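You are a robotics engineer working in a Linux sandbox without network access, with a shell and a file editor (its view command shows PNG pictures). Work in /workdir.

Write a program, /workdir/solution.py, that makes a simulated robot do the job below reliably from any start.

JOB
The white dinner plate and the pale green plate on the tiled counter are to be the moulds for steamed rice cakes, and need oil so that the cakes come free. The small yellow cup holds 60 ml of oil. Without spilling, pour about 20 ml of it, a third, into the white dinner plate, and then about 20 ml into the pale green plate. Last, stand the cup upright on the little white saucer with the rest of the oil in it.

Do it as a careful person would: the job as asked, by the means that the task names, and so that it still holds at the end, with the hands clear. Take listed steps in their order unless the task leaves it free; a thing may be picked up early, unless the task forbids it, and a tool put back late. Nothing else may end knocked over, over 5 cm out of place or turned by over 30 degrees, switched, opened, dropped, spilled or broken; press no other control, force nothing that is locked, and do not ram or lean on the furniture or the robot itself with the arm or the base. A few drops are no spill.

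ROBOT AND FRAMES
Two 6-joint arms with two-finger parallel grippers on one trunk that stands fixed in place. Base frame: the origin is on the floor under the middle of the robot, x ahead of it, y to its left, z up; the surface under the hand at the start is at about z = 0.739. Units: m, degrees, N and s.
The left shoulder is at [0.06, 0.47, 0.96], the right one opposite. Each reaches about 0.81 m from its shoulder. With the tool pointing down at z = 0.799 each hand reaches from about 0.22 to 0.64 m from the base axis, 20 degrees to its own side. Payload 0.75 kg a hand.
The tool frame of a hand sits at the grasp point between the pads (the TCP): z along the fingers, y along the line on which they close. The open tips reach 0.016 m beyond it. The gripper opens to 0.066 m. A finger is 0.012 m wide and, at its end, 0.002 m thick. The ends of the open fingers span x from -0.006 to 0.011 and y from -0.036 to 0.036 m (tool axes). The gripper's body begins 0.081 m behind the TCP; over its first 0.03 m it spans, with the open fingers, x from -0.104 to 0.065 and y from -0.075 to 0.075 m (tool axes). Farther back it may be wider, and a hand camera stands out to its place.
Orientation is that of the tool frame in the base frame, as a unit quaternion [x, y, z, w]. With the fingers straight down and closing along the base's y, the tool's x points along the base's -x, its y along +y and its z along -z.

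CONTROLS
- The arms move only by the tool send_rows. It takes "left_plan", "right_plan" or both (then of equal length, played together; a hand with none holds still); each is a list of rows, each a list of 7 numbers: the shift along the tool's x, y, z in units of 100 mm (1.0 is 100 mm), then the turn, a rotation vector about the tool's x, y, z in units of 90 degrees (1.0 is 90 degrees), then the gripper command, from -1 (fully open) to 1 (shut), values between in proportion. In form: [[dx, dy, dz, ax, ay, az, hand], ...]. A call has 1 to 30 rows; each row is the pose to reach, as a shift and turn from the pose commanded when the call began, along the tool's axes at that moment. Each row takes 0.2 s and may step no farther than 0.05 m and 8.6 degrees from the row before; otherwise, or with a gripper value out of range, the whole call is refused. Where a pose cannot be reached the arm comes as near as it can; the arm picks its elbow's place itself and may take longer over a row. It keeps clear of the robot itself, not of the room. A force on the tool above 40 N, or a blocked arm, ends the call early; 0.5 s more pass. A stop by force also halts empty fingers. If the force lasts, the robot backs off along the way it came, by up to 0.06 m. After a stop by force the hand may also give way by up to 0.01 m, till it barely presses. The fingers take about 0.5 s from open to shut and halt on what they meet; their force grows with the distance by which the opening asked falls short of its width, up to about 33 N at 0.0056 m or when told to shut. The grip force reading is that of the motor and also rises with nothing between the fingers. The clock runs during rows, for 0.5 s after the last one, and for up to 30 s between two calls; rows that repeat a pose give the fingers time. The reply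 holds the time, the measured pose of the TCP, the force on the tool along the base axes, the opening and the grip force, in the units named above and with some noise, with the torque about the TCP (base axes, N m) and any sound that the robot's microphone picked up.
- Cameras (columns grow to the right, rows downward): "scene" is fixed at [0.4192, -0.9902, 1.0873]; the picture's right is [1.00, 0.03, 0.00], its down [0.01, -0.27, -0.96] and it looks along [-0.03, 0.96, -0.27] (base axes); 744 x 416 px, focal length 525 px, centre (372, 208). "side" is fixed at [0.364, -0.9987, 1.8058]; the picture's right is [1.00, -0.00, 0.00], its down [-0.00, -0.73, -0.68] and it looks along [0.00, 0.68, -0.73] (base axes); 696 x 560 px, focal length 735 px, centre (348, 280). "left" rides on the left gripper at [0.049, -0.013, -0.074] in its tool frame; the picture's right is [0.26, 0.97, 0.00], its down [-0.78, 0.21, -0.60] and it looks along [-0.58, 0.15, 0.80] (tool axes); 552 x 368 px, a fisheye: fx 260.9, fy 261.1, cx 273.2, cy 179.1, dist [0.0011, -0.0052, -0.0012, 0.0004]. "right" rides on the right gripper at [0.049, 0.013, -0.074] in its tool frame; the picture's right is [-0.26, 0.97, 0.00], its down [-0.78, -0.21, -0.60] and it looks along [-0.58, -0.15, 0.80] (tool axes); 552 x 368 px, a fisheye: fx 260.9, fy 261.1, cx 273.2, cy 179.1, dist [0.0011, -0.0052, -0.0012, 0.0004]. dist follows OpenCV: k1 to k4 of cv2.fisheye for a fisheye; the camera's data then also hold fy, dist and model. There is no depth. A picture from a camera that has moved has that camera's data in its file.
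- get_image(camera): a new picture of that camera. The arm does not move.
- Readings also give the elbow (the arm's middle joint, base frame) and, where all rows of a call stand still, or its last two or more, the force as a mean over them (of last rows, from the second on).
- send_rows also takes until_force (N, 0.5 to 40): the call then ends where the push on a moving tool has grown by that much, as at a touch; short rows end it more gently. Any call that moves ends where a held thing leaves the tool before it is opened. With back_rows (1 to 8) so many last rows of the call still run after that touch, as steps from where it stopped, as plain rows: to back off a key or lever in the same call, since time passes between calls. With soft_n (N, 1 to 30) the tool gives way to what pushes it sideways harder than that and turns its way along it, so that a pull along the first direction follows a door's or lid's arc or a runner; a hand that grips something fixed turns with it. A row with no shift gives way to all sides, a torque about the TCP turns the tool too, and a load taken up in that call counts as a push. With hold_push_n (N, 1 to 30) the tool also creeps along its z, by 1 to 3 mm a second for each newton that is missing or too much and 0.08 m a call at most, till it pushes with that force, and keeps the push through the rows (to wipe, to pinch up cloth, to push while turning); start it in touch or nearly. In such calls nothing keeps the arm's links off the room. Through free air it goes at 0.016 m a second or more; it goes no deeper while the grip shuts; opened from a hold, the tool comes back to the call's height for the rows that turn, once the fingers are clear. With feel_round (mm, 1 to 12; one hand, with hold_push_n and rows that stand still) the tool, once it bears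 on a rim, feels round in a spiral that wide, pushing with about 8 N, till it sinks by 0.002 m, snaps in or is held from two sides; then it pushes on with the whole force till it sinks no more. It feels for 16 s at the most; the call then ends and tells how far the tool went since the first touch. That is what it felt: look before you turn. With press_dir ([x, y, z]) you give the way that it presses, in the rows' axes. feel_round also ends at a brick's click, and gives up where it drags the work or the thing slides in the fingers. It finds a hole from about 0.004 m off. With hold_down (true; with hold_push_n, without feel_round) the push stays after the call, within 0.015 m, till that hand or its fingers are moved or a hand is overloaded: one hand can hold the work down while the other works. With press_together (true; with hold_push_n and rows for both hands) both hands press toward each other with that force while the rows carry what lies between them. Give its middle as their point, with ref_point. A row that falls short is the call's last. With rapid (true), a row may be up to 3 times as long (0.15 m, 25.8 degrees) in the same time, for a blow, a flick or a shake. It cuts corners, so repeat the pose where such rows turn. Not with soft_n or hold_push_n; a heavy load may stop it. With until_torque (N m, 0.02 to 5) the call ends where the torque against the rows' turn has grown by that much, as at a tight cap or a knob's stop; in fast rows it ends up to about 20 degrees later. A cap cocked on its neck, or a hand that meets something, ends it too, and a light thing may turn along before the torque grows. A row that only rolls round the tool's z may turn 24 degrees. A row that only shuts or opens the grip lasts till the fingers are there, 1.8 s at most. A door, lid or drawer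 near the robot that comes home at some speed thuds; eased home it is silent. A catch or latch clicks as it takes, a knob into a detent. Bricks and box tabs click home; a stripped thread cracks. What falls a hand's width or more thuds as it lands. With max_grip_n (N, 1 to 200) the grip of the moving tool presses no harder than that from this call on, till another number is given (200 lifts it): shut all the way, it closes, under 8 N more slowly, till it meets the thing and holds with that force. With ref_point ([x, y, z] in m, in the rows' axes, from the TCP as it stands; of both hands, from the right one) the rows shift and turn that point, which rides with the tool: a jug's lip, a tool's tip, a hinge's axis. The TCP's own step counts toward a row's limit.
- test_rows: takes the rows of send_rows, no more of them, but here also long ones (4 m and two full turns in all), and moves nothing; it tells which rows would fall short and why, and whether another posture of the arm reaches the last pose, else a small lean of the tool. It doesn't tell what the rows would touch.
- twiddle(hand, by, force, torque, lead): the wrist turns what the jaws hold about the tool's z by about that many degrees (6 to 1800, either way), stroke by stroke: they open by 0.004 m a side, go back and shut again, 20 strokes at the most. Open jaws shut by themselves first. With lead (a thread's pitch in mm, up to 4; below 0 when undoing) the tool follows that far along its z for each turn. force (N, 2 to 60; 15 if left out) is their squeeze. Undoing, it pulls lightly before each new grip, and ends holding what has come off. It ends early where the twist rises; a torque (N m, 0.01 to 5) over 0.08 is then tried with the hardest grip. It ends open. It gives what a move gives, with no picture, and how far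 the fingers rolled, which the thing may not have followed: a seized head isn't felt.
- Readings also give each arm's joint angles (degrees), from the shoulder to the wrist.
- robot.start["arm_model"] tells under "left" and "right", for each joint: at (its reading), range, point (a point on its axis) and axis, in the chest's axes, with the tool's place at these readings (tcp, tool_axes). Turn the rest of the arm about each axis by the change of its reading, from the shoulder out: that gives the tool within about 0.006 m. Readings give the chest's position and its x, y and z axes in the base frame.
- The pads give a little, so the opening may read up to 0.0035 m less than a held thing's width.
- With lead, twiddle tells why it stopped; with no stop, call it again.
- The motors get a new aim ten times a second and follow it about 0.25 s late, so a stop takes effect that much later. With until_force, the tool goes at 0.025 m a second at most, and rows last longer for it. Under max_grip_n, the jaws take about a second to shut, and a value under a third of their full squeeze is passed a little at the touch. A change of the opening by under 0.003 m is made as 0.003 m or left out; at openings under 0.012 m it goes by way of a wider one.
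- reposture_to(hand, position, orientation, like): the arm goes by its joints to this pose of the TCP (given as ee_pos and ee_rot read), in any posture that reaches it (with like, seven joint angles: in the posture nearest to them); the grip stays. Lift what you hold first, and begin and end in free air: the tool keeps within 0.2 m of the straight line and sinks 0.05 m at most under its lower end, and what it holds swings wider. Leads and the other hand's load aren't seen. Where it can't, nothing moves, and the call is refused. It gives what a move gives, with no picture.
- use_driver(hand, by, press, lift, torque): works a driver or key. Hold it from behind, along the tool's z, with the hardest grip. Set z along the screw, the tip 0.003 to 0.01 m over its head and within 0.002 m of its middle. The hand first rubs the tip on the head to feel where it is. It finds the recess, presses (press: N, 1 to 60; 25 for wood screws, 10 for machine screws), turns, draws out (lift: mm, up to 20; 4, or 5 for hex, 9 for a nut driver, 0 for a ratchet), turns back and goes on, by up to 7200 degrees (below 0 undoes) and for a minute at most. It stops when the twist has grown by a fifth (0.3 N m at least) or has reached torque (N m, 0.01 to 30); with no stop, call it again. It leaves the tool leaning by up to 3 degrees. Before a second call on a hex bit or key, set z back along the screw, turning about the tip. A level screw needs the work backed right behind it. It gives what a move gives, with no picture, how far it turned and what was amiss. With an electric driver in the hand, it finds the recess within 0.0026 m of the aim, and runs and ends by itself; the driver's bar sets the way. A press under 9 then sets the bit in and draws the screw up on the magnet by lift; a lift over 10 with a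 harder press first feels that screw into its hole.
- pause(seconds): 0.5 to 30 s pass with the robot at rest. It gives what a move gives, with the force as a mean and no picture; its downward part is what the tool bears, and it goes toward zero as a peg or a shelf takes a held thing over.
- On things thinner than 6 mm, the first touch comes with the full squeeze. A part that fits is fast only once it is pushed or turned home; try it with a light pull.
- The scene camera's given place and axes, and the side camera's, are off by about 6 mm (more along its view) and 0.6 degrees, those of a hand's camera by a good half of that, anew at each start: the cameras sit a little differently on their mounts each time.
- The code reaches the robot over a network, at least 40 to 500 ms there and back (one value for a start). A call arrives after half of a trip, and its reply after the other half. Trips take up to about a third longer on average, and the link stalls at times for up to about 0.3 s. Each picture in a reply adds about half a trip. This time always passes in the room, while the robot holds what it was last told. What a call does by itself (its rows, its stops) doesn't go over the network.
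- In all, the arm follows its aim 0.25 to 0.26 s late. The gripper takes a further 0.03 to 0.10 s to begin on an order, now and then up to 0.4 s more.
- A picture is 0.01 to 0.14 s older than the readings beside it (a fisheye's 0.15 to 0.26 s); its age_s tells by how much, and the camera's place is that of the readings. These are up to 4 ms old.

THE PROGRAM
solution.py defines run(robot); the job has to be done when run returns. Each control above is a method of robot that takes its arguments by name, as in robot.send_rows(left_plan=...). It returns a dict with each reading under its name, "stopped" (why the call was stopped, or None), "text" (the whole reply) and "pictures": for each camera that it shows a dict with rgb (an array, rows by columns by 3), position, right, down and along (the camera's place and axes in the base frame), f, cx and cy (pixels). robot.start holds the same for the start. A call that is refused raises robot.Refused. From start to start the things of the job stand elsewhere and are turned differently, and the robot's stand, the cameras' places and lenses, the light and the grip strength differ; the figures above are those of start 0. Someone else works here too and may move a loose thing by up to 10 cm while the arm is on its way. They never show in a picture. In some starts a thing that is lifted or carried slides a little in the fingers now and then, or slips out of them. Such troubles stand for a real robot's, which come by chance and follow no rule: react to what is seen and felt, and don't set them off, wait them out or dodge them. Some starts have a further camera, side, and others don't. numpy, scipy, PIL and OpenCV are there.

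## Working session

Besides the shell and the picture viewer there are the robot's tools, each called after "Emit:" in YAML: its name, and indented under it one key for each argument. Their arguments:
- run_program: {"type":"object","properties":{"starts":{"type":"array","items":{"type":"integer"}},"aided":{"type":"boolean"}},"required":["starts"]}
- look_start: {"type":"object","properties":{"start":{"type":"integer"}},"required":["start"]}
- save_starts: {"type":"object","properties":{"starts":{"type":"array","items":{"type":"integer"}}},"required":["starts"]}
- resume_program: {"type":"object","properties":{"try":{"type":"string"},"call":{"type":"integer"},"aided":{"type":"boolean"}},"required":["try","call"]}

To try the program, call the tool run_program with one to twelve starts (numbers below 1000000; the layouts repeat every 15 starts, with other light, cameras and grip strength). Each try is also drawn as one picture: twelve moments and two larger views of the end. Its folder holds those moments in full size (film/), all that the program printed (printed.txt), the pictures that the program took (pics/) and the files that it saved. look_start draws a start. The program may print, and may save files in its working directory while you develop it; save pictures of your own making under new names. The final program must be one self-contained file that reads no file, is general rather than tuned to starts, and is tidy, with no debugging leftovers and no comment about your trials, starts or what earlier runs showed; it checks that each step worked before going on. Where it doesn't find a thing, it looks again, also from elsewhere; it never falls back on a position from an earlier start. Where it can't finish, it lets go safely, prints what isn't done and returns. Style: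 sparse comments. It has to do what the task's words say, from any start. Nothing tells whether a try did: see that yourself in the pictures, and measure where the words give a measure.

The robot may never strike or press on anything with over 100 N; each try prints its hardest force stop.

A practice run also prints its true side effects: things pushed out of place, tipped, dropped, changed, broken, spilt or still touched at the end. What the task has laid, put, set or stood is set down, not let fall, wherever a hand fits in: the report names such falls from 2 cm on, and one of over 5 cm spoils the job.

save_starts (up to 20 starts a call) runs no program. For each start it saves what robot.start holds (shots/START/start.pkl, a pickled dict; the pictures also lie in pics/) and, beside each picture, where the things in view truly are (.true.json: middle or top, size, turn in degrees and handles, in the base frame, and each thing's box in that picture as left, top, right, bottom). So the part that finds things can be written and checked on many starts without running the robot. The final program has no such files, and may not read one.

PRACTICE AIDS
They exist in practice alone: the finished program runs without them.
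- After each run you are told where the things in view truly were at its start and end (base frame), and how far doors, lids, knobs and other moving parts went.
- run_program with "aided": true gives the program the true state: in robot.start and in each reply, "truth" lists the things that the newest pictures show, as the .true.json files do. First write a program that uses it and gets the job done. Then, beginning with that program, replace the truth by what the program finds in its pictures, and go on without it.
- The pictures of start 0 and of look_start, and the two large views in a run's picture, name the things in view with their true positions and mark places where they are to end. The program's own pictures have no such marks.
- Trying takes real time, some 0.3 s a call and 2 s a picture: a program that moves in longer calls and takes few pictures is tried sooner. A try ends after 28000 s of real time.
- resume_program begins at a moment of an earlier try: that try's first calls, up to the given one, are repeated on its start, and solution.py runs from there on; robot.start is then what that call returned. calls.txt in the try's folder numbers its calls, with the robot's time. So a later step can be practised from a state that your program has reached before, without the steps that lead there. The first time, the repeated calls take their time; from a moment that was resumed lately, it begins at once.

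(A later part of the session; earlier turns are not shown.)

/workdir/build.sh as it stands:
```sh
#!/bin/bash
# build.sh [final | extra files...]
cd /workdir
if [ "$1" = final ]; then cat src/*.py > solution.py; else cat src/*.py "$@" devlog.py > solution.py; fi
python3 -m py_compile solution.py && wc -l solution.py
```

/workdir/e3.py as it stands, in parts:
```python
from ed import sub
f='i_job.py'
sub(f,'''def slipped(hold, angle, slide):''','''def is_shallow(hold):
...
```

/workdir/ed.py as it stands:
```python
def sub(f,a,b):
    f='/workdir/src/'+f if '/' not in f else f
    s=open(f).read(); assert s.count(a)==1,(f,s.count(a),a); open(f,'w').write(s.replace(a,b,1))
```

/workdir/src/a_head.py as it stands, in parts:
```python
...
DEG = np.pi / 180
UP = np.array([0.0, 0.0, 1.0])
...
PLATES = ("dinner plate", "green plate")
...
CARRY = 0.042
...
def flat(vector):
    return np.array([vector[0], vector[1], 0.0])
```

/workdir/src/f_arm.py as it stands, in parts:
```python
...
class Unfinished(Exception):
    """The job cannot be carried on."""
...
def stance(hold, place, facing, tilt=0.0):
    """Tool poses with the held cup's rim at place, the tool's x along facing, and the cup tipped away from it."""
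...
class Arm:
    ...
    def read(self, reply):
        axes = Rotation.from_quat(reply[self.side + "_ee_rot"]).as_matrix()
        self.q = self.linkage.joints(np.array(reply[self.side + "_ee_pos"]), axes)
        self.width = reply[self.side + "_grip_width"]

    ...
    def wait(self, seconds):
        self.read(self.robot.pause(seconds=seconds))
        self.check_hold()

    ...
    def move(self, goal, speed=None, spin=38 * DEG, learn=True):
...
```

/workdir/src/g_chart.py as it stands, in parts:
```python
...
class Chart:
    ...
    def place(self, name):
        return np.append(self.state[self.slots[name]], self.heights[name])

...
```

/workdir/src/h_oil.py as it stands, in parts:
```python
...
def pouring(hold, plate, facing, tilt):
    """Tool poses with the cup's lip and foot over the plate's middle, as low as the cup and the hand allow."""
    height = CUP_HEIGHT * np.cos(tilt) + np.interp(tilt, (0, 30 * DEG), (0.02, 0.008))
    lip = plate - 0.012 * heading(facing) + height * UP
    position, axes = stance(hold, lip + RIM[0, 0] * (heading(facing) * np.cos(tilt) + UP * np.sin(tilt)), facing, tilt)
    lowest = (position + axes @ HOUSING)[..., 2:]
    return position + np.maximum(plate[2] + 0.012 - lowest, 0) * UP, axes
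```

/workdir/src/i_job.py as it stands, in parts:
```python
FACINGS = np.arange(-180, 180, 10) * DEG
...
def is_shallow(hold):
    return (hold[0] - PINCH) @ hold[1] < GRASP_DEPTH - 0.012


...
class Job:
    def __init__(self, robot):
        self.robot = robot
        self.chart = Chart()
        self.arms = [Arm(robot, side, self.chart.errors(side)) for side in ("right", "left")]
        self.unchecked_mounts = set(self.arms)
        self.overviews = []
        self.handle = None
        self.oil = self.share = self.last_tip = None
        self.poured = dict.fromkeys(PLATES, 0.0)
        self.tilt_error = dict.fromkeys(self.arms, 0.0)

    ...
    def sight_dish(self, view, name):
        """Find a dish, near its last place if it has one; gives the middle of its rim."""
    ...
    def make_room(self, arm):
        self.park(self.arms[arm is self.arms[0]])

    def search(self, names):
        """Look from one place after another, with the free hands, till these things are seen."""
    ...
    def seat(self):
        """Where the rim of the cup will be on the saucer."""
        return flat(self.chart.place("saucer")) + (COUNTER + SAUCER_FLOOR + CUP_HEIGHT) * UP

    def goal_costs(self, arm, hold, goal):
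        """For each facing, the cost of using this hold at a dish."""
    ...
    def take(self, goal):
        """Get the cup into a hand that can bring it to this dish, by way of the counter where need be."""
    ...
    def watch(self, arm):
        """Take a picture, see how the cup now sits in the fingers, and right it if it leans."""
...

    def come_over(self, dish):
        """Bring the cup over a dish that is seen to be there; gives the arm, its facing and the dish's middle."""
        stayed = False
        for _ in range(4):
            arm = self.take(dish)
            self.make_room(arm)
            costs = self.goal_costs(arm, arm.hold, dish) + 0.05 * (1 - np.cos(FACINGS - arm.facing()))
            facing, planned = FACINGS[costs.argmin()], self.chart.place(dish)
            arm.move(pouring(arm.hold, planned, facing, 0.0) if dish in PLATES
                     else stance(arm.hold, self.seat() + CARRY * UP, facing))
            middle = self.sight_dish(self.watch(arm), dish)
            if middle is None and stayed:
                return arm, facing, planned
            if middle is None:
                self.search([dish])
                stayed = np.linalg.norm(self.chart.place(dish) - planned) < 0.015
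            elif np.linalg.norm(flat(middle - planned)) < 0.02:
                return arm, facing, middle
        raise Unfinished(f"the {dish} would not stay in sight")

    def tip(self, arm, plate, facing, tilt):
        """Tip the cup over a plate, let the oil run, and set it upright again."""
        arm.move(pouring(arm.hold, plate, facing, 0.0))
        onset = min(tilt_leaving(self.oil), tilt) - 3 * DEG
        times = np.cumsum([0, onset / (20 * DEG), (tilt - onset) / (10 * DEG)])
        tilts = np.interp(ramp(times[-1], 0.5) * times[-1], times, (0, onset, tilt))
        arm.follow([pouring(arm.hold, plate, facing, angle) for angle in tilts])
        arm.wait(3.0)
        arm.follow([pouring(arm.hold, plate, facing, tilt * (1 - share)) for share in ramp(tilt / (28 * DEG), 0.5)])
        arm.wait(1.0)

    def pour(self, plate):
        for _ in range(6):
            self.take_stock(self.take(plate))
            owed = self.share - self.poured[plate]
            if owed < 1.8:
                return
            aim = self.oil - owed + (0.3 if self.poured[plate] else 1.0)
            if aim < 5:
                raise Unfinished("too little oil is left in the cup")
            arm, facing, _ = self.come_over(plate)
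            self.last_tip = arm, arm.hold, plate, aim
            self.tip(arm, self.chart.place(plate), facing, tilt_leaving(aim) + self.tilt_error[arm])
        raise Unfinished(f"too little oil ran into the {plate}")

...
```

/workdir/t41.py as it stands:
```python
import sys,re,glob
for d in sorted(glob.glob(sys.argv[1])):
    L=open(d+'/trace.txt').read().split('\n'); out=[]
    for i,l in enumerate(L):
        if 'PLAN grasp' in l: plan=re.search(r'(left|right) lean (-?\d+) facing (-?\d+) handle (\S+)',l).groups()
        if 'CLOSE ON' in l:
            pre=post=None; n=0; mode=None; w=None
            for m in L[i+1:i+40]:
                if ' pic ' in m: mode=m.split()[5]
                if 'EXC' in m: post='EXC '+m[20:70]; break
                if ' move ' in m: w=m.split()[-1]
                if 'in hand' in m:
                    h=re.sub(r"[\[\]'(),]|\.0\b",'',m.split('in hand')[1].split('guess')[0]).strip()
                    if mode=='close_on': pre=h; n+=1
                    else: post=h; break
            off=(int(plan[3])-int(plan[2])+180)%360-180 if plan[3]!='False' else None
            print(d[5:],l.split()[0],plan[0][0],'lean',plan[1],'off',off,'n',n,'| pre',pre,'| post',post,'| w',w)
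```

Emit:
run_program:
  starts: [17,22]
  aided: true

```text
start 17: the program ran to its end; ended at 130 s after 58 calls; force stops 0; side effects: spilled 18 ml or g; yellow cup is still touched; something was spilt; picture: runs/016_start17/film.png
truly, at the start (base frame, m): small cup middle [0.353, 0.077, 0.767], turned 161.0 degrees; dinner plate middle [0.409, -0.139, 0.749], turned -173.0 degrees; cake plate middle [0.393, 0.28, 0.75], turned -117.0 degrees; dipping saucer middle [0.613, 0.052, 0.75], turned 10.0 degrees; bag of garlic middle [0.689, 0.422, 1.16], turned -90.0 degrees; plastic colander middle [0.666, 0.32, 0.774], turned -90.0 degrees; hand towel middle [0.766, 0.235, 1.158], its own corners [[0.751, 0.3, 1.059], [0.764, 0.168, 1.107], [0.775, 0.178, 1.069], [0.785, 0.296, 1.107]], 17% lying open; dish rag middle [0.692, -0.221, 0.763], its own corners [[0.717, -0.133, 0.742], [0.711, -0.269, 0.742], [0.732, -0.281, 0.844], [0.581, -0.15, 0.743]], 43% lying open; steel dipper middle [0.752, -0.038, 1.262], turned 0.0 degrees
truly, at the end (base frame, m): small cup middle [0.353, 0.046, 0.816], turned 179.0 degrees; dinner plate middle [0.409, -0.139, 0.749], turned -173.0 degrees; cake plate middle [0.393, 0.28, 0.75], turned -117.0 degrees; dipping saucer middle [0.613, 0.052, 0.75], turned 10.0 degrees; bag of garlic middle [0.689, 0.422, 1.16], turned -90.0 degrees; plastic colander middle [0.666, 0.32, 0.774], turned -90.0 degrees; rice bowl middle [0.562, 0.575, 0.765], turned -60.0 degrees; dish rag middle [0.692, -0.221, 0.763], its own corners [[0.717, -0.133, 0.742], [0.711, -0.269, 0.742], [0.732, -0.281, 0.844], [0.581, -0.15, 0.743]], 43% lying open; hand towel middle [0.766, 0.235, 1.158], its own corners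 [[0.751, 0.3, 1.059], [0.764, 0.168, 1.107], [0.775, 0.178, 1.069], [0.785, 0.296, 1.107]], 17% lying open
truly, parts that move: kitchen tap spout turns from -45 (shut) to 25 (open) degrees: 0 at the start, 0 to 0 on the way, 0 at the end; kitchen tap lever turns from 0 (shut) to 50 (open) degrees: 0 at the start, 0 to 0 on the way, 0 at the end
full left 59.5; before right 59.0; after right 42.3; +10 right 42.8; +40 right 43.0; poured {'dinner plate': 0.0, 'green plate': 0.0} left 59.0 t 129.0 real 642 []

start 22: the program ran to its end; ended at 192 s after 70 calls; force stops 0; side effects: spilled 19 ml or g; yellow cup is still touched; something was spilt; picture: runs/016_start22/film.png
truly, at the start (base frame, m): small cup middle [0.418, -0.025, 0.767], turned 64.0 degrees; dinner plate middle [0.436, -0.226, 0.749], turned 153.0 degrees; cake plate middle [0.435, 0.277, 0.75], turned -160.0 degrees; dipping saucer middle [0.538, 0.0, 0.75], turned -36.0 degrees; bag of garlic middle [0.689, 0.372, 1.16], turned -90.0 degrees
truly, at the end (base frame, m): small cup middle [0.415, 0.054, 0.803], turned 0.0 degrees; dinner plate middle [0.436, -0.226, 0.749], turned 153.0 degrees; cake plate middle [0.435, 0.277, 0.75], turned -160.0 degrees; dipping saucer middle [0.538, 0.0, 0.75], turned -36.0 degrees; plastic colander middle [0.666, 0.27, 0.774], turned -90.0 degrees; kitchen tap spout middle [0.686, -0.56, 0.976], turned to 0.0 degrees (shut -45.0, open 25.0); round serving tray middle [0.77, -0.477, 0.99], turned -90.0 degrees; kitchen tap lever middle [0.679, -0.527, 0.788], turned to 0.0 degrees (shut 0.0, open 50.0); dish rag middle [0.692, -0.272, 0.763], its own corners [[0.717, -0.183, 0.742], [0.711, -0.319, 0.742], [0.731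, -0.332, 0.844], [0.581, -0.2, 0.743]], 43% lying open
truly, parts that move: kitchen tap spout turns from -45 (shut) to 25 (open) degrees: 0 at the start, 0 to 0 on the way, 0 at the end; kitchen tap lever turns from 0 (shut) to 50 (open) degrees: 0 at the start, 0 to 0 on the way, 0 at the end
before right 60.2; after right 39.2; +10 right 40.7; +40 right 41.0; before left 41.1; after left 20.2; +10 left 22.0; +40 left 21.8; poured {'dinner plate': 0.0, 'green plate': 0.0} left 41.1 t 191.0 real 886 []
```

```bash
cd /workdir && cat > e4.py <<'EOF'
from ed import sub
f='i_job.py'
sub(f,'dict.fromkeys(self.arms, 0.0)','dict.fromkeys(self.arms, 1.5 * DEG)')
sub(f,'''        arm.wait(1.0)
''','''        # The film on the cup's wall has to run back before the oil is gauged.
        arm.wait(8.0)
''')
sub(f,'''            if owed < 1.8:''','''            if owed < 1.6:''')
sub(f,'''            aim = self.oil - owed + (0.3 if self.poured[plate] else 1.0)
''','''            aim = self.oil - owed + 0.3
''')
s=open('src/'+f).read()
a=s.index('    def come_over(self'); b=s.index('    def tip(self')
s=s[:a]+'''    def come_over(self, dish):
        """Bring the cup over a dish that is seen to be there; gives the arm, its facing and the dish's middle."""
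        stayed = False
        for _ in range(6):
            arm = self.take(dish)
            self.make_room(arm)
            best = np.argmin(self.goal_costs(arm, arm.hold, dish) + 0.05 * (1 - np.cos(FACINGS - arm.facing())))
            facing, planned = FACINGS[best], self.chart.place(dish)
            arm.move(pouring(arm.hold, planned, facing, 0.0) if dish in PLATES
                     else stance(arm.hold, self.seat() + CARRY * UP, facing))
            middle = self.sight_dish(self.watch(arm), dish)
            if is_shallow(arm.hold) or np.isinf(self.goal_costs(arm, arm.hold, dish)[best]):
                continue
            if middle is None and stayed:
                return arm, facing, planned
            if middle is None:
                self.search([dish])
                stayed = np.linalg.norm(self.chart.place(dish) - planned) < 0.015
            elif np.linalg.norm(flat(middle - planned)) < 0.02:
                return arm, facing, middle
        raise Unfinished(f"the cup could not be brought over the {dish}")

'''+s[b:]
open('src/'+f,'w').write(s)
EOF
python3 e4.py && python3 fake.py | cut -d'|' -f2 | tr '\n' ';' | cut -c1-900; ./build.sh
```

```text
 rows 572 calls 69 bend 35 jump 14 cpu 1.9  ; rows 540 calls 67 bend 37 jump 12 cpu 1.9  ; rows 651 calls 86 bend 21 jump 13 cpu 2.0  ; rows 519 calls 67 bend 33 jump 13 cpu 1.9  ; rows 644 calls 85 bend 35 jump 13 cpu 2.6  ; rows 516 calls 67 bend 30 jump 14 cpu 2.0  ; rows 610 calls 84 bend 23 jump 12 cpu 1.7  ; rows 548 calls 68 bend 32 jump 13 cpu 2.2  ; rows 548 calls 69 bend 27 jump 13 cpu 1.4  ; rows 518 calls 66 bend 30 jump 14 cpu 2.0  ; rows 510 calls 66 bend 35 jump 12 cpu 1.8  ; rows 533 calls 68 bend 38 jump 12 cpu 1.9  ; rows 532 calls 68 bend 31 jump 13 cpu 1.6  ; rows 502 calls 66 bend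 36 jump 12 cpu 1.4  ; rows 622 calls 85 bend 38 jump 11 cpu 2.3  ;
1417 solution.py
```

Emit:
run_program:
  starts: [31,36,40,41,42,43,44,47,49,53]

```text
start 31: the program ran to its end; ended at 254 s after 141 calls; force stops 0; side effects: none; picture: runs/017_start31/film.png
truly, at the start (base frame, m): small cup middle [0.367, -0.011, 0.767], turned 139.0 degrees; dinner plate middle [0.442, -0.218, 0.749], turned 14.0 degrees; cake plate middle [0.423, 0.245, 0.75], turned -64.0 degrees; dipping saucer middle [0.507, 0.002, 0.75], turned -48.0 degrees; bag of garlic middle [0.689, 0.372, 1.16], turned -90.0 degrees; plastic colander middle [0.666, 0.27, 0.774], turned -90.0 degrees; hand towel middle [0.766, 0.185, 1.158], its own corners [[0.751, 0.249, 1.059], [0.764, 0.117, 1.107], [0.775, 0.128, 1.069], [0.785, 0.245, 1.107]], 17% lying open
truly, at the end (base frame, m): small cup middle [0.516, 0.012, 0.776], turned 55.0 degrees; dinner plate middle [0.442, -0.218, 0.749], turned 14.0 degrees; cake plate middle [0.423, 0.245, 0.75], turned -64.0 degrees; dipping saucer middle [0.509, 0.005, 0.75], turned -48.0 degrees; bag of garlic middle [0.689, 0.372, 1.16], turned -90.0 degrees; rice bowl middle [0.562, 0.525, 0.765], turned -60.0 degrees; kitchen tap spout middle [0.686, -0.56, 0.976], turned to 0.0 degrees (shut -45.0, open 25.0); plastic colander middle [0.666, 0.27, 0.774], turned -90.0 degrees; round serving tray middle [0.77, -0.477, 0.99], turned -90.0 degrees; dish rag middle [0.692, -0.272, 0.763], its own corners [[0.717, -0.183, 0.742], [0.711, -0.319, 0.742], [0.731, -0.332, 0.844], [0.581, -0.2, 0.743]], 43% lying open; kitchen tap lever middle [0.679, -0.527, 0.788], turned to 0.0 degrees (shut 0.0, open 50.0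); glass pot lid middle [0.695, 0.578, 0.843], turned -90.0 degrees; hand towel middle [0.766, 0.185, 1.158], its own corners [[0.751, 0.249, 1.059], [0.764, 0.117, 1.107], [0.775, 0.128, 1.069], [0.785, 0.245, 1.107]], 17% lying open
truly, parts that move: kitchen tap spout turns from -45 (shut) to 25 (open) degrees: 0 at the start, 0 to 0 on the way, 0 at the end; kitchen tap lever turns from 0 (shut) to 50 (open) degrees: 0 at the start, 0 to 0 on the way, 0 at the end
poured {'dinner plate': 20.7, 'green plate': 21.6} left 18.8 t 253.6 real 1194 ["!! send_rows {'stopped': 'stopped in row 7 (left hand): the held thing left the", "EXC follow Upset('the cup slipped out of the fingers')"]

start 36: the program ran to its end; ended at 218 s after 125 calls; force stops 0; side effects: none; picture: runs/017_start36/film.png
truly, at the start (base frame, m): small cup middle [0.534, 0.099, 0.767], turned 161.0 degrees; dinner plate middle [0.488, -0.203, 0.749], turned 131.0 degrees; cake plate middle [0.41, 0.287, 0.75], turned 84.0 degrees; dipping saucer middle [0.666, 0.119, 0.75], turned 168.0 degrees; bag of garlic middle [0.739, 0.422, 1.16], turned -90.0 degrees; plastic colander middle [0.716, 0.32, 0.774], turned -90.0 degrees
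truly, at the end (base frame, m): small cup middle [0.659, 0.122, 0.777], turned 145.0 degrees; dinner plate middle [0.488, -0.203, 0.749], turned 131.0 degrees; cake plate middle [0.41, 0.287, 0.75], turned 84.0 degrees; dipping saucer middle [0.667, 0.118, 0.75], turned 168.0 degrees; bag of garlic middle [0.739, 0.422, 1.16], turned -90.0 degrees; kitchen tap spout middle [0.736, -0.51, 0.976], turned to 0.0 degrees (shut -45.0, open 25.0); rice bowl middle [0.612, 0.575, 0.765], turned -60.0 degrees; plastic colander middle [0.716, 0.32, 0.774], turned -90.0 degrees; kitchen tap lever middle [0.729, -0.477, 0.788], turned to 0.0 degrees (shut 0.0, open 50.0); round serving tray middle [0.82, -0.427, 0.99], turned -90.0 degrees
truly, parts that move: kitchen tap spout turns from -45 (shut) to 25 (open) degrees: 0 at the start, 0 to 0 on the way, 0 at the end; kitchen tap lever turns from 0 (shut) to 50 (open) degrees: 0 at the start, 0 to 0 on the way, 0 at the end; infrared hob dial turns from 0 (shut) to 180 (open) degrees: 0 at the start, 0 to 0 on the way, 0 at the end
poured {'dinner plate': 19.8, 'green plate': 18.6} left 21.0 t 218.3 real 1227 ["SEARCH ['green plate']"]

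start 40: the program ran to its end; ended at 256 s after 109 calls; force stops 0; side effects: none; picture: runs/017_start40/film.png
truly, at the start (base frame, m): small cup middle [0.418, 0.035, 0.767], turned -17.0 degrees; dinner plate middle [0.407, -0.204, 0.749], turned -26.0 degrees; cake plate middle [0.418, 0.261, 0.75], turned 167.0 degrees; dipping saucer middle [0.587, 0.091, 0.75], turned 84.0 degrees; bag of garlic middle [0.689, 0.422, 1.16], turned -90.0 degrees; plastic colander middle [0.666, 0.32, 0.774], turned -90.0 degrees; hand towel middle [0.766, 0.235, 1.158], its own corners [[0.751, 0.299, 1.059], [0.764, 0.167, 1.107], [0.775, 0.178, 1.069], [0.785, 0.295, 1.107]], 17% lying open; steel dipper middle [0.752, -0.038, 1.262], turned 0.0 degrees
truly, at the end (base frame, m): small cup middle [0.583, 0.091, 0.777], turned 149.0 degrees; dinner plate middle [0.407, -0.204, 0.749], turned -26.0 degrees; cake plate middle [0.418, 0.261, 0.75], turned 167.0 degrees; dipping saucer middle [0.59, 0.089, 0.75], turned 83.0 degrees; bag of garlic middle [0.689, 0.422, 1.16], turned -90.0 degrees; kitchen tap spout middle [0.686, -0.51, 0.976], turned to 0.0 degrees (shut -45.0, open 25.0); plastic colander middle [0.666, 0.32, 0.774], turned -90.0 degrees; rice bowl middle [0.562, 0.575, 0.765], turned -60.0 degrees; kitchen tap lever middle [0.679, -0.477, 0.788], turned to 0.0 degrees (shut 0.0, open 50.0); round serving tray middle [0.77, -0.427, 0.99], turned -90.0 degrees; hand towel middle [0.766, 0.235, 1.158], its own corners [[0.751, 0.299, 1.059], [0.764, 0.167, 1.107], [0.775, 0.178, 1.069], [0.785, 0.295, 1.107]], 17% lying open; dish rag middle [0.692, -0.222, 0.763], its own corners [[0.717, -0.133, 0.742], [0.711, -0.269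, 0.742], [0.732, -0.282, 0.844], [0.581, -0.15, 0.743]], 43% lying open
truly, parts that move: kitchen tap spout turns from -45 (shut) to 25 (open) degrees: 0 at the start, 0 to 0 on the way, 0 at the end; kitchen tap lever turns from 0 (shut) to 50 (open) degrees: 0 at the start, 0 to 0 on the way, 0 at the end
poured {'dinner plate': 18.8, 'green plate': 19.2} left 23.9 t 255.5 real 1254 []

start 41: the program ran to its end; ended at 217 s after 98 calls; force stops 0; side effects: none; picture: runs/017_start41/film.png
truly, at the start (base frame, m): small cup middle [0.446, -0.022, 0.767], turned -98.0 degrees; dinner plate middle [0.421, -0.263, 0.749], turned 77.0 degrees; cake plate middle [0.393, 0.226, 0.75], turned 143.0 degrees; dipping saucer middle [0.612, -0.154, 0.75], turned 91.0 degrees; bag of garlic middle [0.689, 0.322, 1.16], turned -90.0 degrees; plastic colander middle [0.666, 0.22, 0.774], turned -90.0 degrees; steel dipper middle [0.752, -0.138, 1.262], turned 0.0 degrees; hand towel middle [0.766, 0.135, 1.158], its own corners [[0.751, 0.199, 1.059], [0.764, 0.067, 1.107], [0.775, 0.078, 1.069], [0.785, 0.195, 1.107]], 17% lying open
truly, at the end (base frame, m): small cup middle [0.622, -0.147, 0.776], turned 30.0 degrees; dinner plate middle [0.421, -0.263, 0.749], turned 77.0 degrees; cake plate middle [0.393, 0.226, 0.75], turned 143.0 degrees; dipping saucer middle [0.614, -0.152, 0.75], turned 91.0 degrees; bag of garlic middle [0.689, 0.322, 1.16], turned -90.0 degrees; rice bowl middle [0.562, 0.475, 0.765], turned -60.0 degrees; kitchen tap spout middle [0.686, -0.61, 0.976], turned to 0.0 degrees (shut -45.0, open 25.0); dish rag middle [0.692, -0.322, 0.763], its own corners [[0.717, -0.233, 0.742], [0.711, -0.369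, 0.742], [0.731, -0.382, 0.844], [0.581, -0.25, 0.743]], 43% lying open; plastic colander middle [0.666, 0.22, 0.774], turned -90.0 degrees; glass pot lid middle [0.695, 0.528, 0.843], turned -90.0 degrees; round serving tray middle [0.77, -0.527, 0.99], turned -90.0 degrees; kitchen tap lever middle [0.679, -0.577, 0.788], turned to 0.0 degrees (shut 0.0, open 50.0); hand towel middle [0.762, -0.231, 1.187], its own corners [[0.739, -0.185, 1.139], [0.756, -0.296, 1.051], [0.766, -0.228, 1.367], [0.781, -0.186, 1.13]], 19% lying open; small steel pot middle [0.695, 0.528, 0.78], turned -55.0 degrees
truly, parts that move: kitchen tap spout turns from -45 (shut) to 25 (open) degrees: 0 at the start, 0 to 0 on the way, 0 at the end; kitchen tap lever turns from 0 (shut) to 50 (open) degrees: 0 at the start, 0 to 0 on the way, 0 at the end; infrared hob dial turns from 0 (shut) to 180 (open) degrees: 0 at the start, 0 to 0 on the way, 0 at the end
poured {'dinner plate': 19.9, 'green plate': 20.6} left 18.1 t 216.7 real 1025 []

start 42: the program ran to its end; ended at 225 s after 114 calls; force stops 0; side effects: none; picture: runs/017_start42/film.png
truly, at the start (base frame, m): small cup middle [0.4, 0.028, 0.767], turned -143.0 degrees; dinner plate middle [0.416, -0.242, 0.749], turned 159.0 degrees; cake plate middle [0.381, 0.209, 0.75], turned -4.0 degrees; dipping saucer middle [0.573, -0.042, 0.75], turned -2.0 degrees; dish rag middle [0.692, -0.272, 0.763], its own corners [[0.717, -0.183, 0.742], [0.711, -0.319, 0.742], [0.731, -0.332, 0.844], [0.581, -0.2, 0.743]], 43% lying open; steel dipper middle [0.752, -0.088, 1.262], turned 0.0 degrees; hand towel middle [0.762, -0.181, 1.187], its own corners [[0.739, -0.135, 1.139], [0.756, -0.246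, 1.051], [0.766, -0.178, 1.367], [0.782, -0.136, 1.13]], 19% lying open; bag of garlic middle [0.689, 0.372, 1.16], turned -90.0 degrees; plastic colander middle [0.666, 0.27, 0.774], turned -90.0 degrees
truly, at the end (base frame, m): small cup middle [0.583, -0.033, 0.775], turned 42.0 degrees; dinner plate middle [0.416, -0.242, 0.749], turned 159.0 degrees; cake plate middle [0.381, 0.209, 0.75], turned -4.0 degrees; dipping saucer middle [0.576, -0.04, 0.75], turned -2.0 degrees; bag of garlic middle [0.689, 0.372, 1.16], turned -90.0 degrees; rice bowl middle [0.562, 0.525, 0.765], turned -60.0 degrees; kitchen tap spout middle [0.686, -0.56, 0.976], turned to 0.0 degrees (shut -45.0, open 25.0); plastic colander middle [0.666, 0.27, 0.774], turned -90.0 degrees; kitchen tap lever middle [0.679, -0.527, 0.788], turned to 0.0 degrees (shut 0.0, open 50.0); dish rag middle [0.692, -0.272, 0.763], its own corners [[0.717, -0.183, 0.742], [0.711, -0.319, 0.742], [0.731, -0.332, 0.844], [0.581, -0.2, 0.743]], 43% lying open; round serving tray middle [0.77, -0.477, 0.99], turned -90.0 degrees; glass pot lid middle [0.695, 0.578, 0.843], turned -90.0 degrees
truly, parts that move: kitchen tap spout turns from -45 (shut) to 25 (open) degrees: 0 at the start, 0 to 0 on the way, 0 at the end; kitchen tap lever turns from 0 (shut) to 50 (open) degrees: 0 at the start, 0 to 0 on the way, 0 at the end
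poured {'dinner plate': 20.2, 'green plate': 21.3} left 18.7 t 225.1 real 1022 []

start 43: the program ran to its end; ended at 217 s after 111 calls; force stops 0; side effects: none; picture: runs/017_start43/film.png
truly, at the start (base frame, m): small cup middle [0.428, -0.005, 0.767], turned -25.0 degrees; dinner plate middle [0.46, -0.185, 0.749], turned 93.0 degrees; cake plate middle [0.395, 0.187, 0.75], turned 86.0 degrees; dipping saucer middle [0.581, 0.078, 0.75], turned -17.0 degrees; bag of garlic middle [0.689, 0.372, 1.16], turned -90.0 degrees; steel dipper middle [0.752, -0.088, 1.262], turned 0.0 degrees
truly, at the end (base frame, m): small cup middle [0.589, 0.068, 0.777], turned -38.0 degrees; dinner plate middle [0.46, -0.185, 0.749], turned 93.0 degrees; cake plate middle [0.395, 0.187, 0.75], turned 86.0 degrees; dipping saucer middle [0.585, 0.075, 0.75], turned -17.0 degrees; bag of garlic middle [0.689, 0.372, 1.16], turned -90.0 degrees; rice bowl middle [0.562, 0.525, 0.765], turned -60.0 degrees; kitchen tap spout middle [0.686, -0.56, 0.976], turned to 0.0 degrees (shut -45.0, open 25.0); plastic colander middle [0.666, 0.27, 0.774], turned -90.0 degrees; round serving tray middle [0.77, -0.477, 0.99], turned -90.0 degrees; kitchen tap lever middle [0.679, -0.527, 0.788], turned to 0.0 degrees (shut 0.0, open 50.0); dish rag middle [0.692, -0.272, 0.763], its own corners [[0.717, -0.183, 0.742], [0.711, -0.319, 0.742], [0.731, -0.332, 0.844], [0.581, -0.2, 0.743]], 43% lying open; glass pot lid middle [0.695, 0.578, 0.843], turned -90.0 degrees
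truly, parts that move: kitchen tap spout turns from -45 (shut) to 25 (open) degrees: 0 at the start, 0 to 0 on the way, 0 at the end; kitchen tap lever turns from 0 (shut) to 50 (open) degrees: 0 at the start, 0 to 0 on the way, 0 at the end
poured {'dinner plate': 20.4, 'green plate': 21.3} left 19.2 t 216.6 real 1063 []

start 44: the program ran to its end; ended at 383 s after 179 calls; force stops 0; side effects: none; picture: runs/017_start44/film.png
truly, at the start (base frame, m): small cup middle [0.438, 0.083, 0.767], turned 70.0 degrees; dinner plate middle [0.445, -0.232, 0.749], turned 31.0 degrees; cake plate middle [0.422, 0.25, 0.75], turned 92.0 degrees; dipping saucer middle [0.54, 0.054, 0.75], turned 8.0 degrees; bag of garlic middle [0.689, 0.372, 1.16], turned -90.0 degrees
truly, at the end (base frame, m): small cup middle [0.551, 0.043, 0.775], turned -38.0 degrees; dinner plate middle [0.445, -0.232, 0.749], turned 31.0 degrees; cake plate middle [0.422, 0.25, 0.75], turned 92.0 degrees; dipping saucer middle [0.544, 0.049, 0.75], turned 6.0 degrees; bag of garlic middle [0.689, 0.372, 1.16], turned -90.0 degrees; rice bowl middle [0.562, 0.525, 0.765], turned -60.0 degrees; kitchen tap spout middle [0.686, -0.56, 0.976], turned to 0.0 degrees (shut -45.0, open 25.0); plastic colander middle [0.666, 0.27, 0.774], turned -90.0 degrees; round serving tray middle [0.77, -0.477, 0.99], turned -90.0 degrees; kitchen tap lever middle [0.679, -0.527, 0.788], turned to 0.0 degrees (shut 0.0, open 50.0); dish rag middle [0.692, -0.271, 0.763], its own corners [[0.717, -0.183, 0.742], [0.711, -0.319, 0.742], [0.732, -0.331, 0.844], [0.581, -0.2, 0.743]], 43% lying open; glass pot lid middle [0.695, 0.578, 0.843], turned -90.0 degrees; hand towel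 middle [0.766, 0.185, 1.158], its own corners [[0.751, 0.25, 1.059], [0.764, 0.118, 1.107], [0.775, 0.128, 1.069], [0.785, 0.246, 1.107]], 17% lying open
truly, parts that move: kitchen tap spout turns from -45 (shut) to 25 (open) degrees: 0 at the start, 0 to 0 on the way, 0 at the end; kitchen tap lever turns from 0 (shut) to 50 (open) degrees: 0 at the start, 0 to 0 on the way, 0 at the end
poured {'dinner plate': 18.9, 'green plate': 18.0} left 19.0 t 383.0 real 1815 ["!! send_rows {'stopped': 'stopped in row 7 (right hand): the held thing left th", "EXC follow Upset('the cup slipped out of the fingers')"]

start 47: the program ran to its end; ended at 261 s after 124 calls; force stops 0; side effects: none; picture: runs/017_start47/film.png
truly, at the start (base frame, m): small cup middle [0.353, 0.077, 0.767], turned 161.0 degrees; dinner plate middle [0.409, -0.139, 0.749], turned -173.0 degrees; cake plate middle [0.393, 0.28, 0.75], turned -117.0 degrees; dipping saucer middle [0.613, 0.052, 0.75], turned 10.0 degrees; bag of garlic middle [0.689, 0.422, 1.16], turned -90.0 degrees; hand towel middle [0.766, 0.235, 1.158], its own corners [[0.751, 0.3, 1.059], [0.764, 0.168, 1.107], [0.775, 0.178, 1.069], [0.785, 0.296, 1.107]], 17% lying open; plastic colander middle [0.666, 0.32, 0.774], turned -90.0 degrees; steel dipper middle [0.752, -0.038, 1.262], turned 0.0 degrees
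truly, at the end (base frame, m): small cup middle [0.623, 0.044, 0.775], turned -37.0 degrees; dinner plate middle [0.409, -0.139, 0.749], turned -173.0 degrees; cake plate middle [0.393, 0.28, 0.75], turned -117.0 degrees; dipping saucer middle [0.615, 0.049, 0.75], turned 8.0 degrees; bag of garlic middle [0.689, 0.422, 1.16], turned -90.0 degrees; kitchen tap spout middle [0.686, -0.51, 0.976], turned to 0.0 degrees (shut -45.0, open 25.0); plastic colander middle [0.666, 0.32, 0.774], turned -90.0 degrees; rice bowl middle [0.562, 0.575, 0.765], turned -60.0 degrees; kitchen tap lever middle [0.679, -0.477, 0.788], turned to 0.0 degrees (shut 0.0, open 50.0); round serving tray middle [0.77, -0.427, 0.99], turned -90.0 degrees; hand towel middle [0.766, 0.235, 1.158], its own corners [[0.751, 0.3, 1.059], [0.764, 0.168, 1.107], [0.775, 0.178, 1.069], [0.785, 0.296, 1.107]], 17% lying open; dish rag middle [0.692, -0.221, 0.763], its own corners [[0.717, -0.133, 0.742], [0.711, -0.269, 0.742], [0.732, -0.281, 0.844], [0.581, -0.15, 0.743]], 43% lying open
truly, parts that move: kitchen tap spout turns from -45 (shut) to 25 (open) degrees: 0 at the start, 0 to 0 on the way, 0 at the end; kitchen tap lever turns from 0 (shut) to 50 (open) degrees: 0 at the start, 0 to 0 on the way, 0 at the end
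poured {'dinner plate': 20.5, 'green plate': 19.2} left 19.9 t 261.0 real 1299 []

start 49: the program ran to its end; ended at 280 s after 141 calls; force stops 0; side effects: none; picture: runs/017_start49/film.png
truly, at the start (base frame, m): small cup middle [0.368, 0.082, 0.767], turned 162.0 degrees; dinner plate middle [0.408, -0.206, 0.749], turned -171.0 degrees; cake plate middle [0.418, 0.266, 0.75], turned 27.0 degrees; dipping saucer middle [0.515, 0.011, 0.75], turned 16.0 degrees; bag of garlic middle [0.689, 0.372, 1.16], turned -90.0 degrees; plastic colander middle [0.666, 0.27, 0.774], turned -90.0 degrees; hand towel middle [0.766, 0.185, 1.158], its own corners [[0.751, 0.25, 1.059], [0.764, 0.118, 1.107], [0.775, 0.128, 1.069], [0.785, 0.246, 1.107]], 17% lying open; rice bowl middle [0.562, 0.525, 0.765], turned -60.0 degrees
truly, at the end (base frame, m): small cup middle [0.524, 0.004, 0.776], turned -40.0 degrees; dinner plate middle [0.408, -0.206, 0.749], turned -171.0 degrees; cake plate middle [0.418, 0.266, 0.75], turned 27.0 degrees; dipping saucer middle [0.517, 0.009, 0.75], turned 15.0 degrees; bag of garlic middle [0.689, 0.372, 1.16], turned -90.0 degrees; rice bowl middle [0.562, 0.525, 0.765], turned -60.0 degrees; kitchen tap spout middle [0.686, -0.56, 0.976], turned to 0.0 degrees (shut -45.0, open 25.0); plastic colander middle [0.666, 0.27, 0.774], turned -90.0 degrees; round serving tray middle [0.77, -0.477, 0.99], turned -90.0 degrees; kitchen tap lever middle [0.679, -0.527, 0.788], turned to 0.0 degrees (shut 0.0, open 50.0); dish rag middle [0.692, -0.271, 0.763], its own corners [[0.717, -0.183, 0.742], [0.711, -0.319, 0.742], [0.732, -0.331, 0.844], [0.581, -0.2, 0.743]], 43% lying open; glass pot lid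 middle [0.695, 0.578, 0.843], turned -90.0 degrees; hand towel middle [0.766, 0.185, 1.158], its own corners [[0.751, 0.25, 1.059], [0.764, 0.118, 1.107], [0.775, 0.128, 1.069], [0.785, 0.246, 1.107]], 17% lying open
truly, parts that move: kitchen tap spout turns from -45 (shut) to 25 (open) degrees: 0 at the start, 0 to 0 on the way, 0 at the end; kitchen tap lever turns from 0 (shut) to 50 (open) degrees: 0 at the start, 0 to 0 on the way, 0 at the end
poured {'dinner plate': 21.2, 'green plate': 20.2} left 17.2 t 280.0 real 1429 []

start 53: the program ran to its end; ended at 222 s after 97 calls; force stops 0; side effects: none; picture: runs/017_start53/film.png
truly, at the start (base frame, m): small cup middle [0.409, -0.042, 0.767], turned 118.0 degrees; dinner plate middle [0.423, -0.271, 0.749], turned 59.0 degrees; cake plate middle [0.367, 0.127, 0.75], turned 82.0 degrees; dipping saucer middle [0.58, -0.016, 0.75], turned -153.0 degrees; dish rag middle [0.692, -0.272, 0.763], its own corners [[0.717, -0.183, 0.742], [0.711, -0.319, 0.742], [0.731, -0.332, 0.844], [0.581, -0.2, 0.743]], 43% lying open; steel dipper middle [0.752, -0.088, 1.262], turned 0.0 degrees; hand towel middle [0.762, -0.181, 1.187], its own corners [[0.739, -0.135, 1.139], [0.756, -0.246, 1.051], [0.766, -0.178, 1.367], [0.782, -0.136, 1.13]], 19% lying open; plastic colander middle [0.666, 0.27, 0.774], turned -90.0 degrees; bag of garlic middle [0.689, 0.372, 1.16], turned -90.0 degrees
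truly, at the end (base frame, m): small cup middle [0.588, -0.006, 0.777], turned 51.0 degrees; dinner plate middle [0.423, -0.271, 0.749], turned 59.0 degrees; cake plate middle [0.367, 0.127, 0.75], turned 82.0 degrees; dipping saucer middle [0.582, -0.014, 0.75], turned -154.0 degrees; bag of garlic middle [0.689, 0.372, 1.16], turned -90.0 degrees; rice bowl middle [0.562, 0.525, 0.765], turned -60.0 degrees; kitchen tap spout middle [0.686, -0.56, 0.976], turned to 0.0 degrees (shut -45.0, open 25.0); plastic colander middle [0.666, 0.27, 0.774], turned -90.0 degrees; round serving tray middle [0.77, -0.477, 0.99], turned -90.0 degrees; kitchen tap lever middle [0.679, -0.527, 0.788], turned to 0.0 degrees (shut 0.0, open 50.0); dish rag middle [0.692, -0.272, 0.763], its own corners [[0.717, -0.183, 0.742], [0.711, -0.319, 0.742], [0.731, -0.332, 0.844], [0.581, -0.2, 0.743]], 43% lying open; glass pot lid middle [0.695, 0.578, 0.843], turned -90.0 degrees; hand towel middle [0.766, 0.185, 1.158], its own corners [[0.751, 0.249, 1.059], [0.764, 0.117, 1.107], [0.775, 0.128, 1.069], [0.785, 0.245, 1.107]], 17% lying open
truly, parts that move: kitchen tap spout turns from -45 (shut) to 25 (open) degrees: 0 at the start, 0 to 0 on the way, 0 at the end; kitchen tap lever turns from 0 (shut) to 50 (open) degrees: 0 at the start, 0 to 0 on the way, 0 at the end
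poured {'dinner plate': 20.2, 'green plate': 24.9} left 16.9 t 221.6 real 1003 []
```

```bash
cd /workdir && for s in 53 44 40 49; do echo "== $s"; grep "TIP\|STOCK\|PLAN grasp\|level\|EXC" runs/017_start$s/trace.txt | sed 's/np.float64//g; s/  */ /g' | awk '/level/{printf "%s ", $5 $7; next}{print}' | cut -c1-130; done; python3 t41.py 'runs/017_start[45][34]' | cut -c1-130
```

```text
== 53
 4 8.9 PLAN grasp dinner plate right lean 4 facing 114 handle 114
'60.083) '60.184)  16 29.3 STOCK oil 60.0 {'dinner plate': 0.0, 'green plate': 0.0}
 19 41.5 TIP right facing -20 tilt 44.2 oil 60.0 err 1.5
'39.875) '39.875)  26 65.0 STOCK oil 39.8 {'dinner plate': 20.2, 'green plate': 0.0}
 39 97.1 PLAN grasp green plate left lean 8 facing 116 handle 116
'42.070) '41.772)  52 119.1 STOCK oil 41.9 {'dinner plate': 20.2, 'green plate': 0.0}
 54 125.1 TIP left facing 60 tilt 59.9 oil 41.9 err 1.5
'17.058) '16.958)  61 149.4 STOCK oil 16.9 {'dinner plate': 20.2, 'green plate': 24.9}
 73 173.6 PLAN grasp saucer right lean 40 facing -72 handle 108
== 44
 4 8.9 PLAN grasp dinner plate left lean 0 facing 72 handle 72
 28 54.2 PLAN grasp dinner plate left lean 0 facing 69 handle 69
 52 100.8 PLAN grasp dinner plate right lean 4 facing -100 handle -100
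 62 123.5 EXC follow Upset('the cup slipped out of the fingers')
 64 128.0 PLAN grasp dinner plate right lean 4 facing -180 handle False
 66 131.8 PLAN grasp dinner plate right lean 8 facing -99 handle -99
'55.781) '55.585)  81 153.6 STOCK oil 55.6 {'dinner plate': 0.0, 'green plate': 0.0}
 83 160.7 TIP right facing -70 tilt 47.9 oil 55.6 err 1.5
'40.078) '40.079)  90 184.4 STOCK oil 40.0 {'dinner plate': 15.6, 'green plate': 0.0}
 92 187.9 TIP right facing -70 tilt 47.9 oil 40.0 err 1.5
'36.867) '36.767)  99 210.7 STOCK oil 36.8 {'dinner plate': 18.9, 'green plate': 0.0}
111 236.7 PLAN grasp green plate left lean 0 facing -100 handle -100
'37.078) '36.979) 133 271.6 STOCK oil 37.0 {'dinner plate': 18.9, 'green plate': 0.0}
136 284.1 TIP left facing 20 tilt 63.6 oil 37.0 err 1.5
'19.070) '19.069) 143 308.5 STOCK oil 19.0 {'dinner plate': 18.9, 'green plate': 18.0}
155 334.1 PLAN grasp saucer left lean 20 facing -162 handle 18
== 40
 4 9.2 PLAN grasp dinner plate right lean -12 facing 22 handle -18
'59.864) '58.968)  17 31.1 STOCK oil 59.4 {'dinner plate': 0.0, 'green plate': 0.0}
 19 38.0 TIP right facing -10 tilt 44.8 oil 59.4 err 1.5
'40.560) '40.763)  26 62.0 STOCK oil 40.6 {'dinner plate': 18.8, 'green plate': 0.0}
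 39 95.3 PLAN grasp green plate left lean 4 facing 60 handle 60
'43.381) '42.984)  54 121.0 STOCK oil 43.1 {'dinner plate': 18.8, 'green plate': 0.0}
 56 128.4 TIP left facing 60 tilt 58.8 oil 43.1 err 1.5
'27.155) '25.252) '25.254)  64 153.0 STOCK oil 25.2 {'dinner plate': 18.8, 'green plate': 17.9}
 66 157.8 TIP left facing 60 tilt 60.2 oil 25.2 err 2.9
'24.650) '23.352)  73 181.8 STOCK oil 23.9 {'dinner plate': 18.8, 'green plate': 19.2}
 85 208.4 PLAN grasp saucer left lean 28 facing 60 handle 60
== 49
 4 8.6 PLAN grasp dinner plate left lean 0 facing 162 handle 162
 27 45.4 PLAN grasp dinner plate right lean 4 facing -130 handle -130
'59.085) '59.085)  43 67.3 STOCK oil 59.0 {'dinner plate': 0.0, 'green plate': 0.0}
 45 72.4 TIP right facing -80 tilt 45.1 oil 59.0 err 1.5
'41.271) '41.371)  52 94.4 STOCK oil 41.2 {'dinner plate': 17.8, 'green plate': 0.0}
 54 96.6 TIP right facing -80 tilt 46.9 oil 41.2 err 3.3
'37.870) '37.769)  61 117.5 STOCK oil 37.8 {'dinner plate': 21.2, 'green plate': 0.0}
 74 141.0 PLAN grasp green plate left lean 0 facing -99 handle -99
'37.778) '37.176)  87 160.2 STOCK oil 37.4 {'dinner plate': 21.2, 'green plate': 0.0}
 90 171.1 TIP left facing 20 tilt 63.7 oil 37.4 err 1.5
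'19.152) '19.461)  97 193.9 STOCK oil 19.3 {'dinner plate': 21.2, 'green plate': 18.1}
 99 196.1 TIP left facing 20 tilt 65.0 oil 19.3 err 2.8
'17.144) '17.353) 106 218.5 STOCK oil 17.2 {'dinner plate': 21.2, 'green plate': 20.2}
118 241.0 PLAN grasp saucer left lean 24 facing -160 handle 20
017_start43 8 r lean -6 off -30 n 2 | pre 6.7 2 -16.7 5.5 -0.4 | post 5.8 -0.3 -14.2 6.1 -0.8 | w 0.0488
017_start43 50 l lean 0 off 0 n 1 | pre 3.8 1.7 -19.9 0.3 0.4 | post 4.9 0.1 -22.5 -0.1 0 | w 0.0484
017_start43 92 l lean 28 off -180 n 1 | pre -8.2 1.4 -14.4 -26.9 0.4 | post -8.1 0.1 -14.5 -26.9 0 | w 0.0486
017_start44 8 l lean 0 off 0 n 1 | pre 5.4 2.1 -19 0.7 -0.5 | post 6.7 0.3 12.4 11.3 2.8 | w 0.0504
017_start44 32 l lean 0 off 0 n 1 | pre 6.1 1.4 -18.9 0.7 -0.3 | post 5.8 0.2 -20.6 0.6 -0.3 | w 0.0487
017_start44 57 r lean 4 off 0 n 1 | pre 4.2 -0.2 -17.6 -3.7 -0 | post EXC w Upset('the cup slipped out of the fingers') | w 0.0661
017_start44 70 r lean 8 off 0 n 1 | pre 1.5 -0.5 -18.8 -7.8 -0 | post 2.8 -0.3 -17.6 -5.9 -0.3 | w 0.0487
017_start44 116 l lean 0 off 0 n 2 | pre 1.9 1 -14.2 0 -0.1 | post 2.8 0.1 -14.1 -0.1 -0.4 | w 0.0487
017_start44 159 l lean 20 off -180 n 1 | pre -6.5 1.6 -16.2 -19.9 0.2 | post -5.9 0.2 -16.3 -19.6 -0.4 | w 0.0487
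017_start53 8 r lean 4 off 0 n 1 | pre 2.5 -0 -16.7 -4 0.2 | post 3.3 0.1 -18.7 -3.8 0.1 | w 0.0486
017_start53 44 l lean 8 off 0 n 1 | pre 1.2 2.5 -17.9 -8 0.2 | post 2.9 0.3 -18 -7.9 0.2 | w 0.0483
017_start53 78 r lean 40 off -180 n 1 | pre -13.7 0 -12 -36.6 0.8 | post -13.9 -0.1 -12.7 -38.6 0.4 | w 0.0483
```

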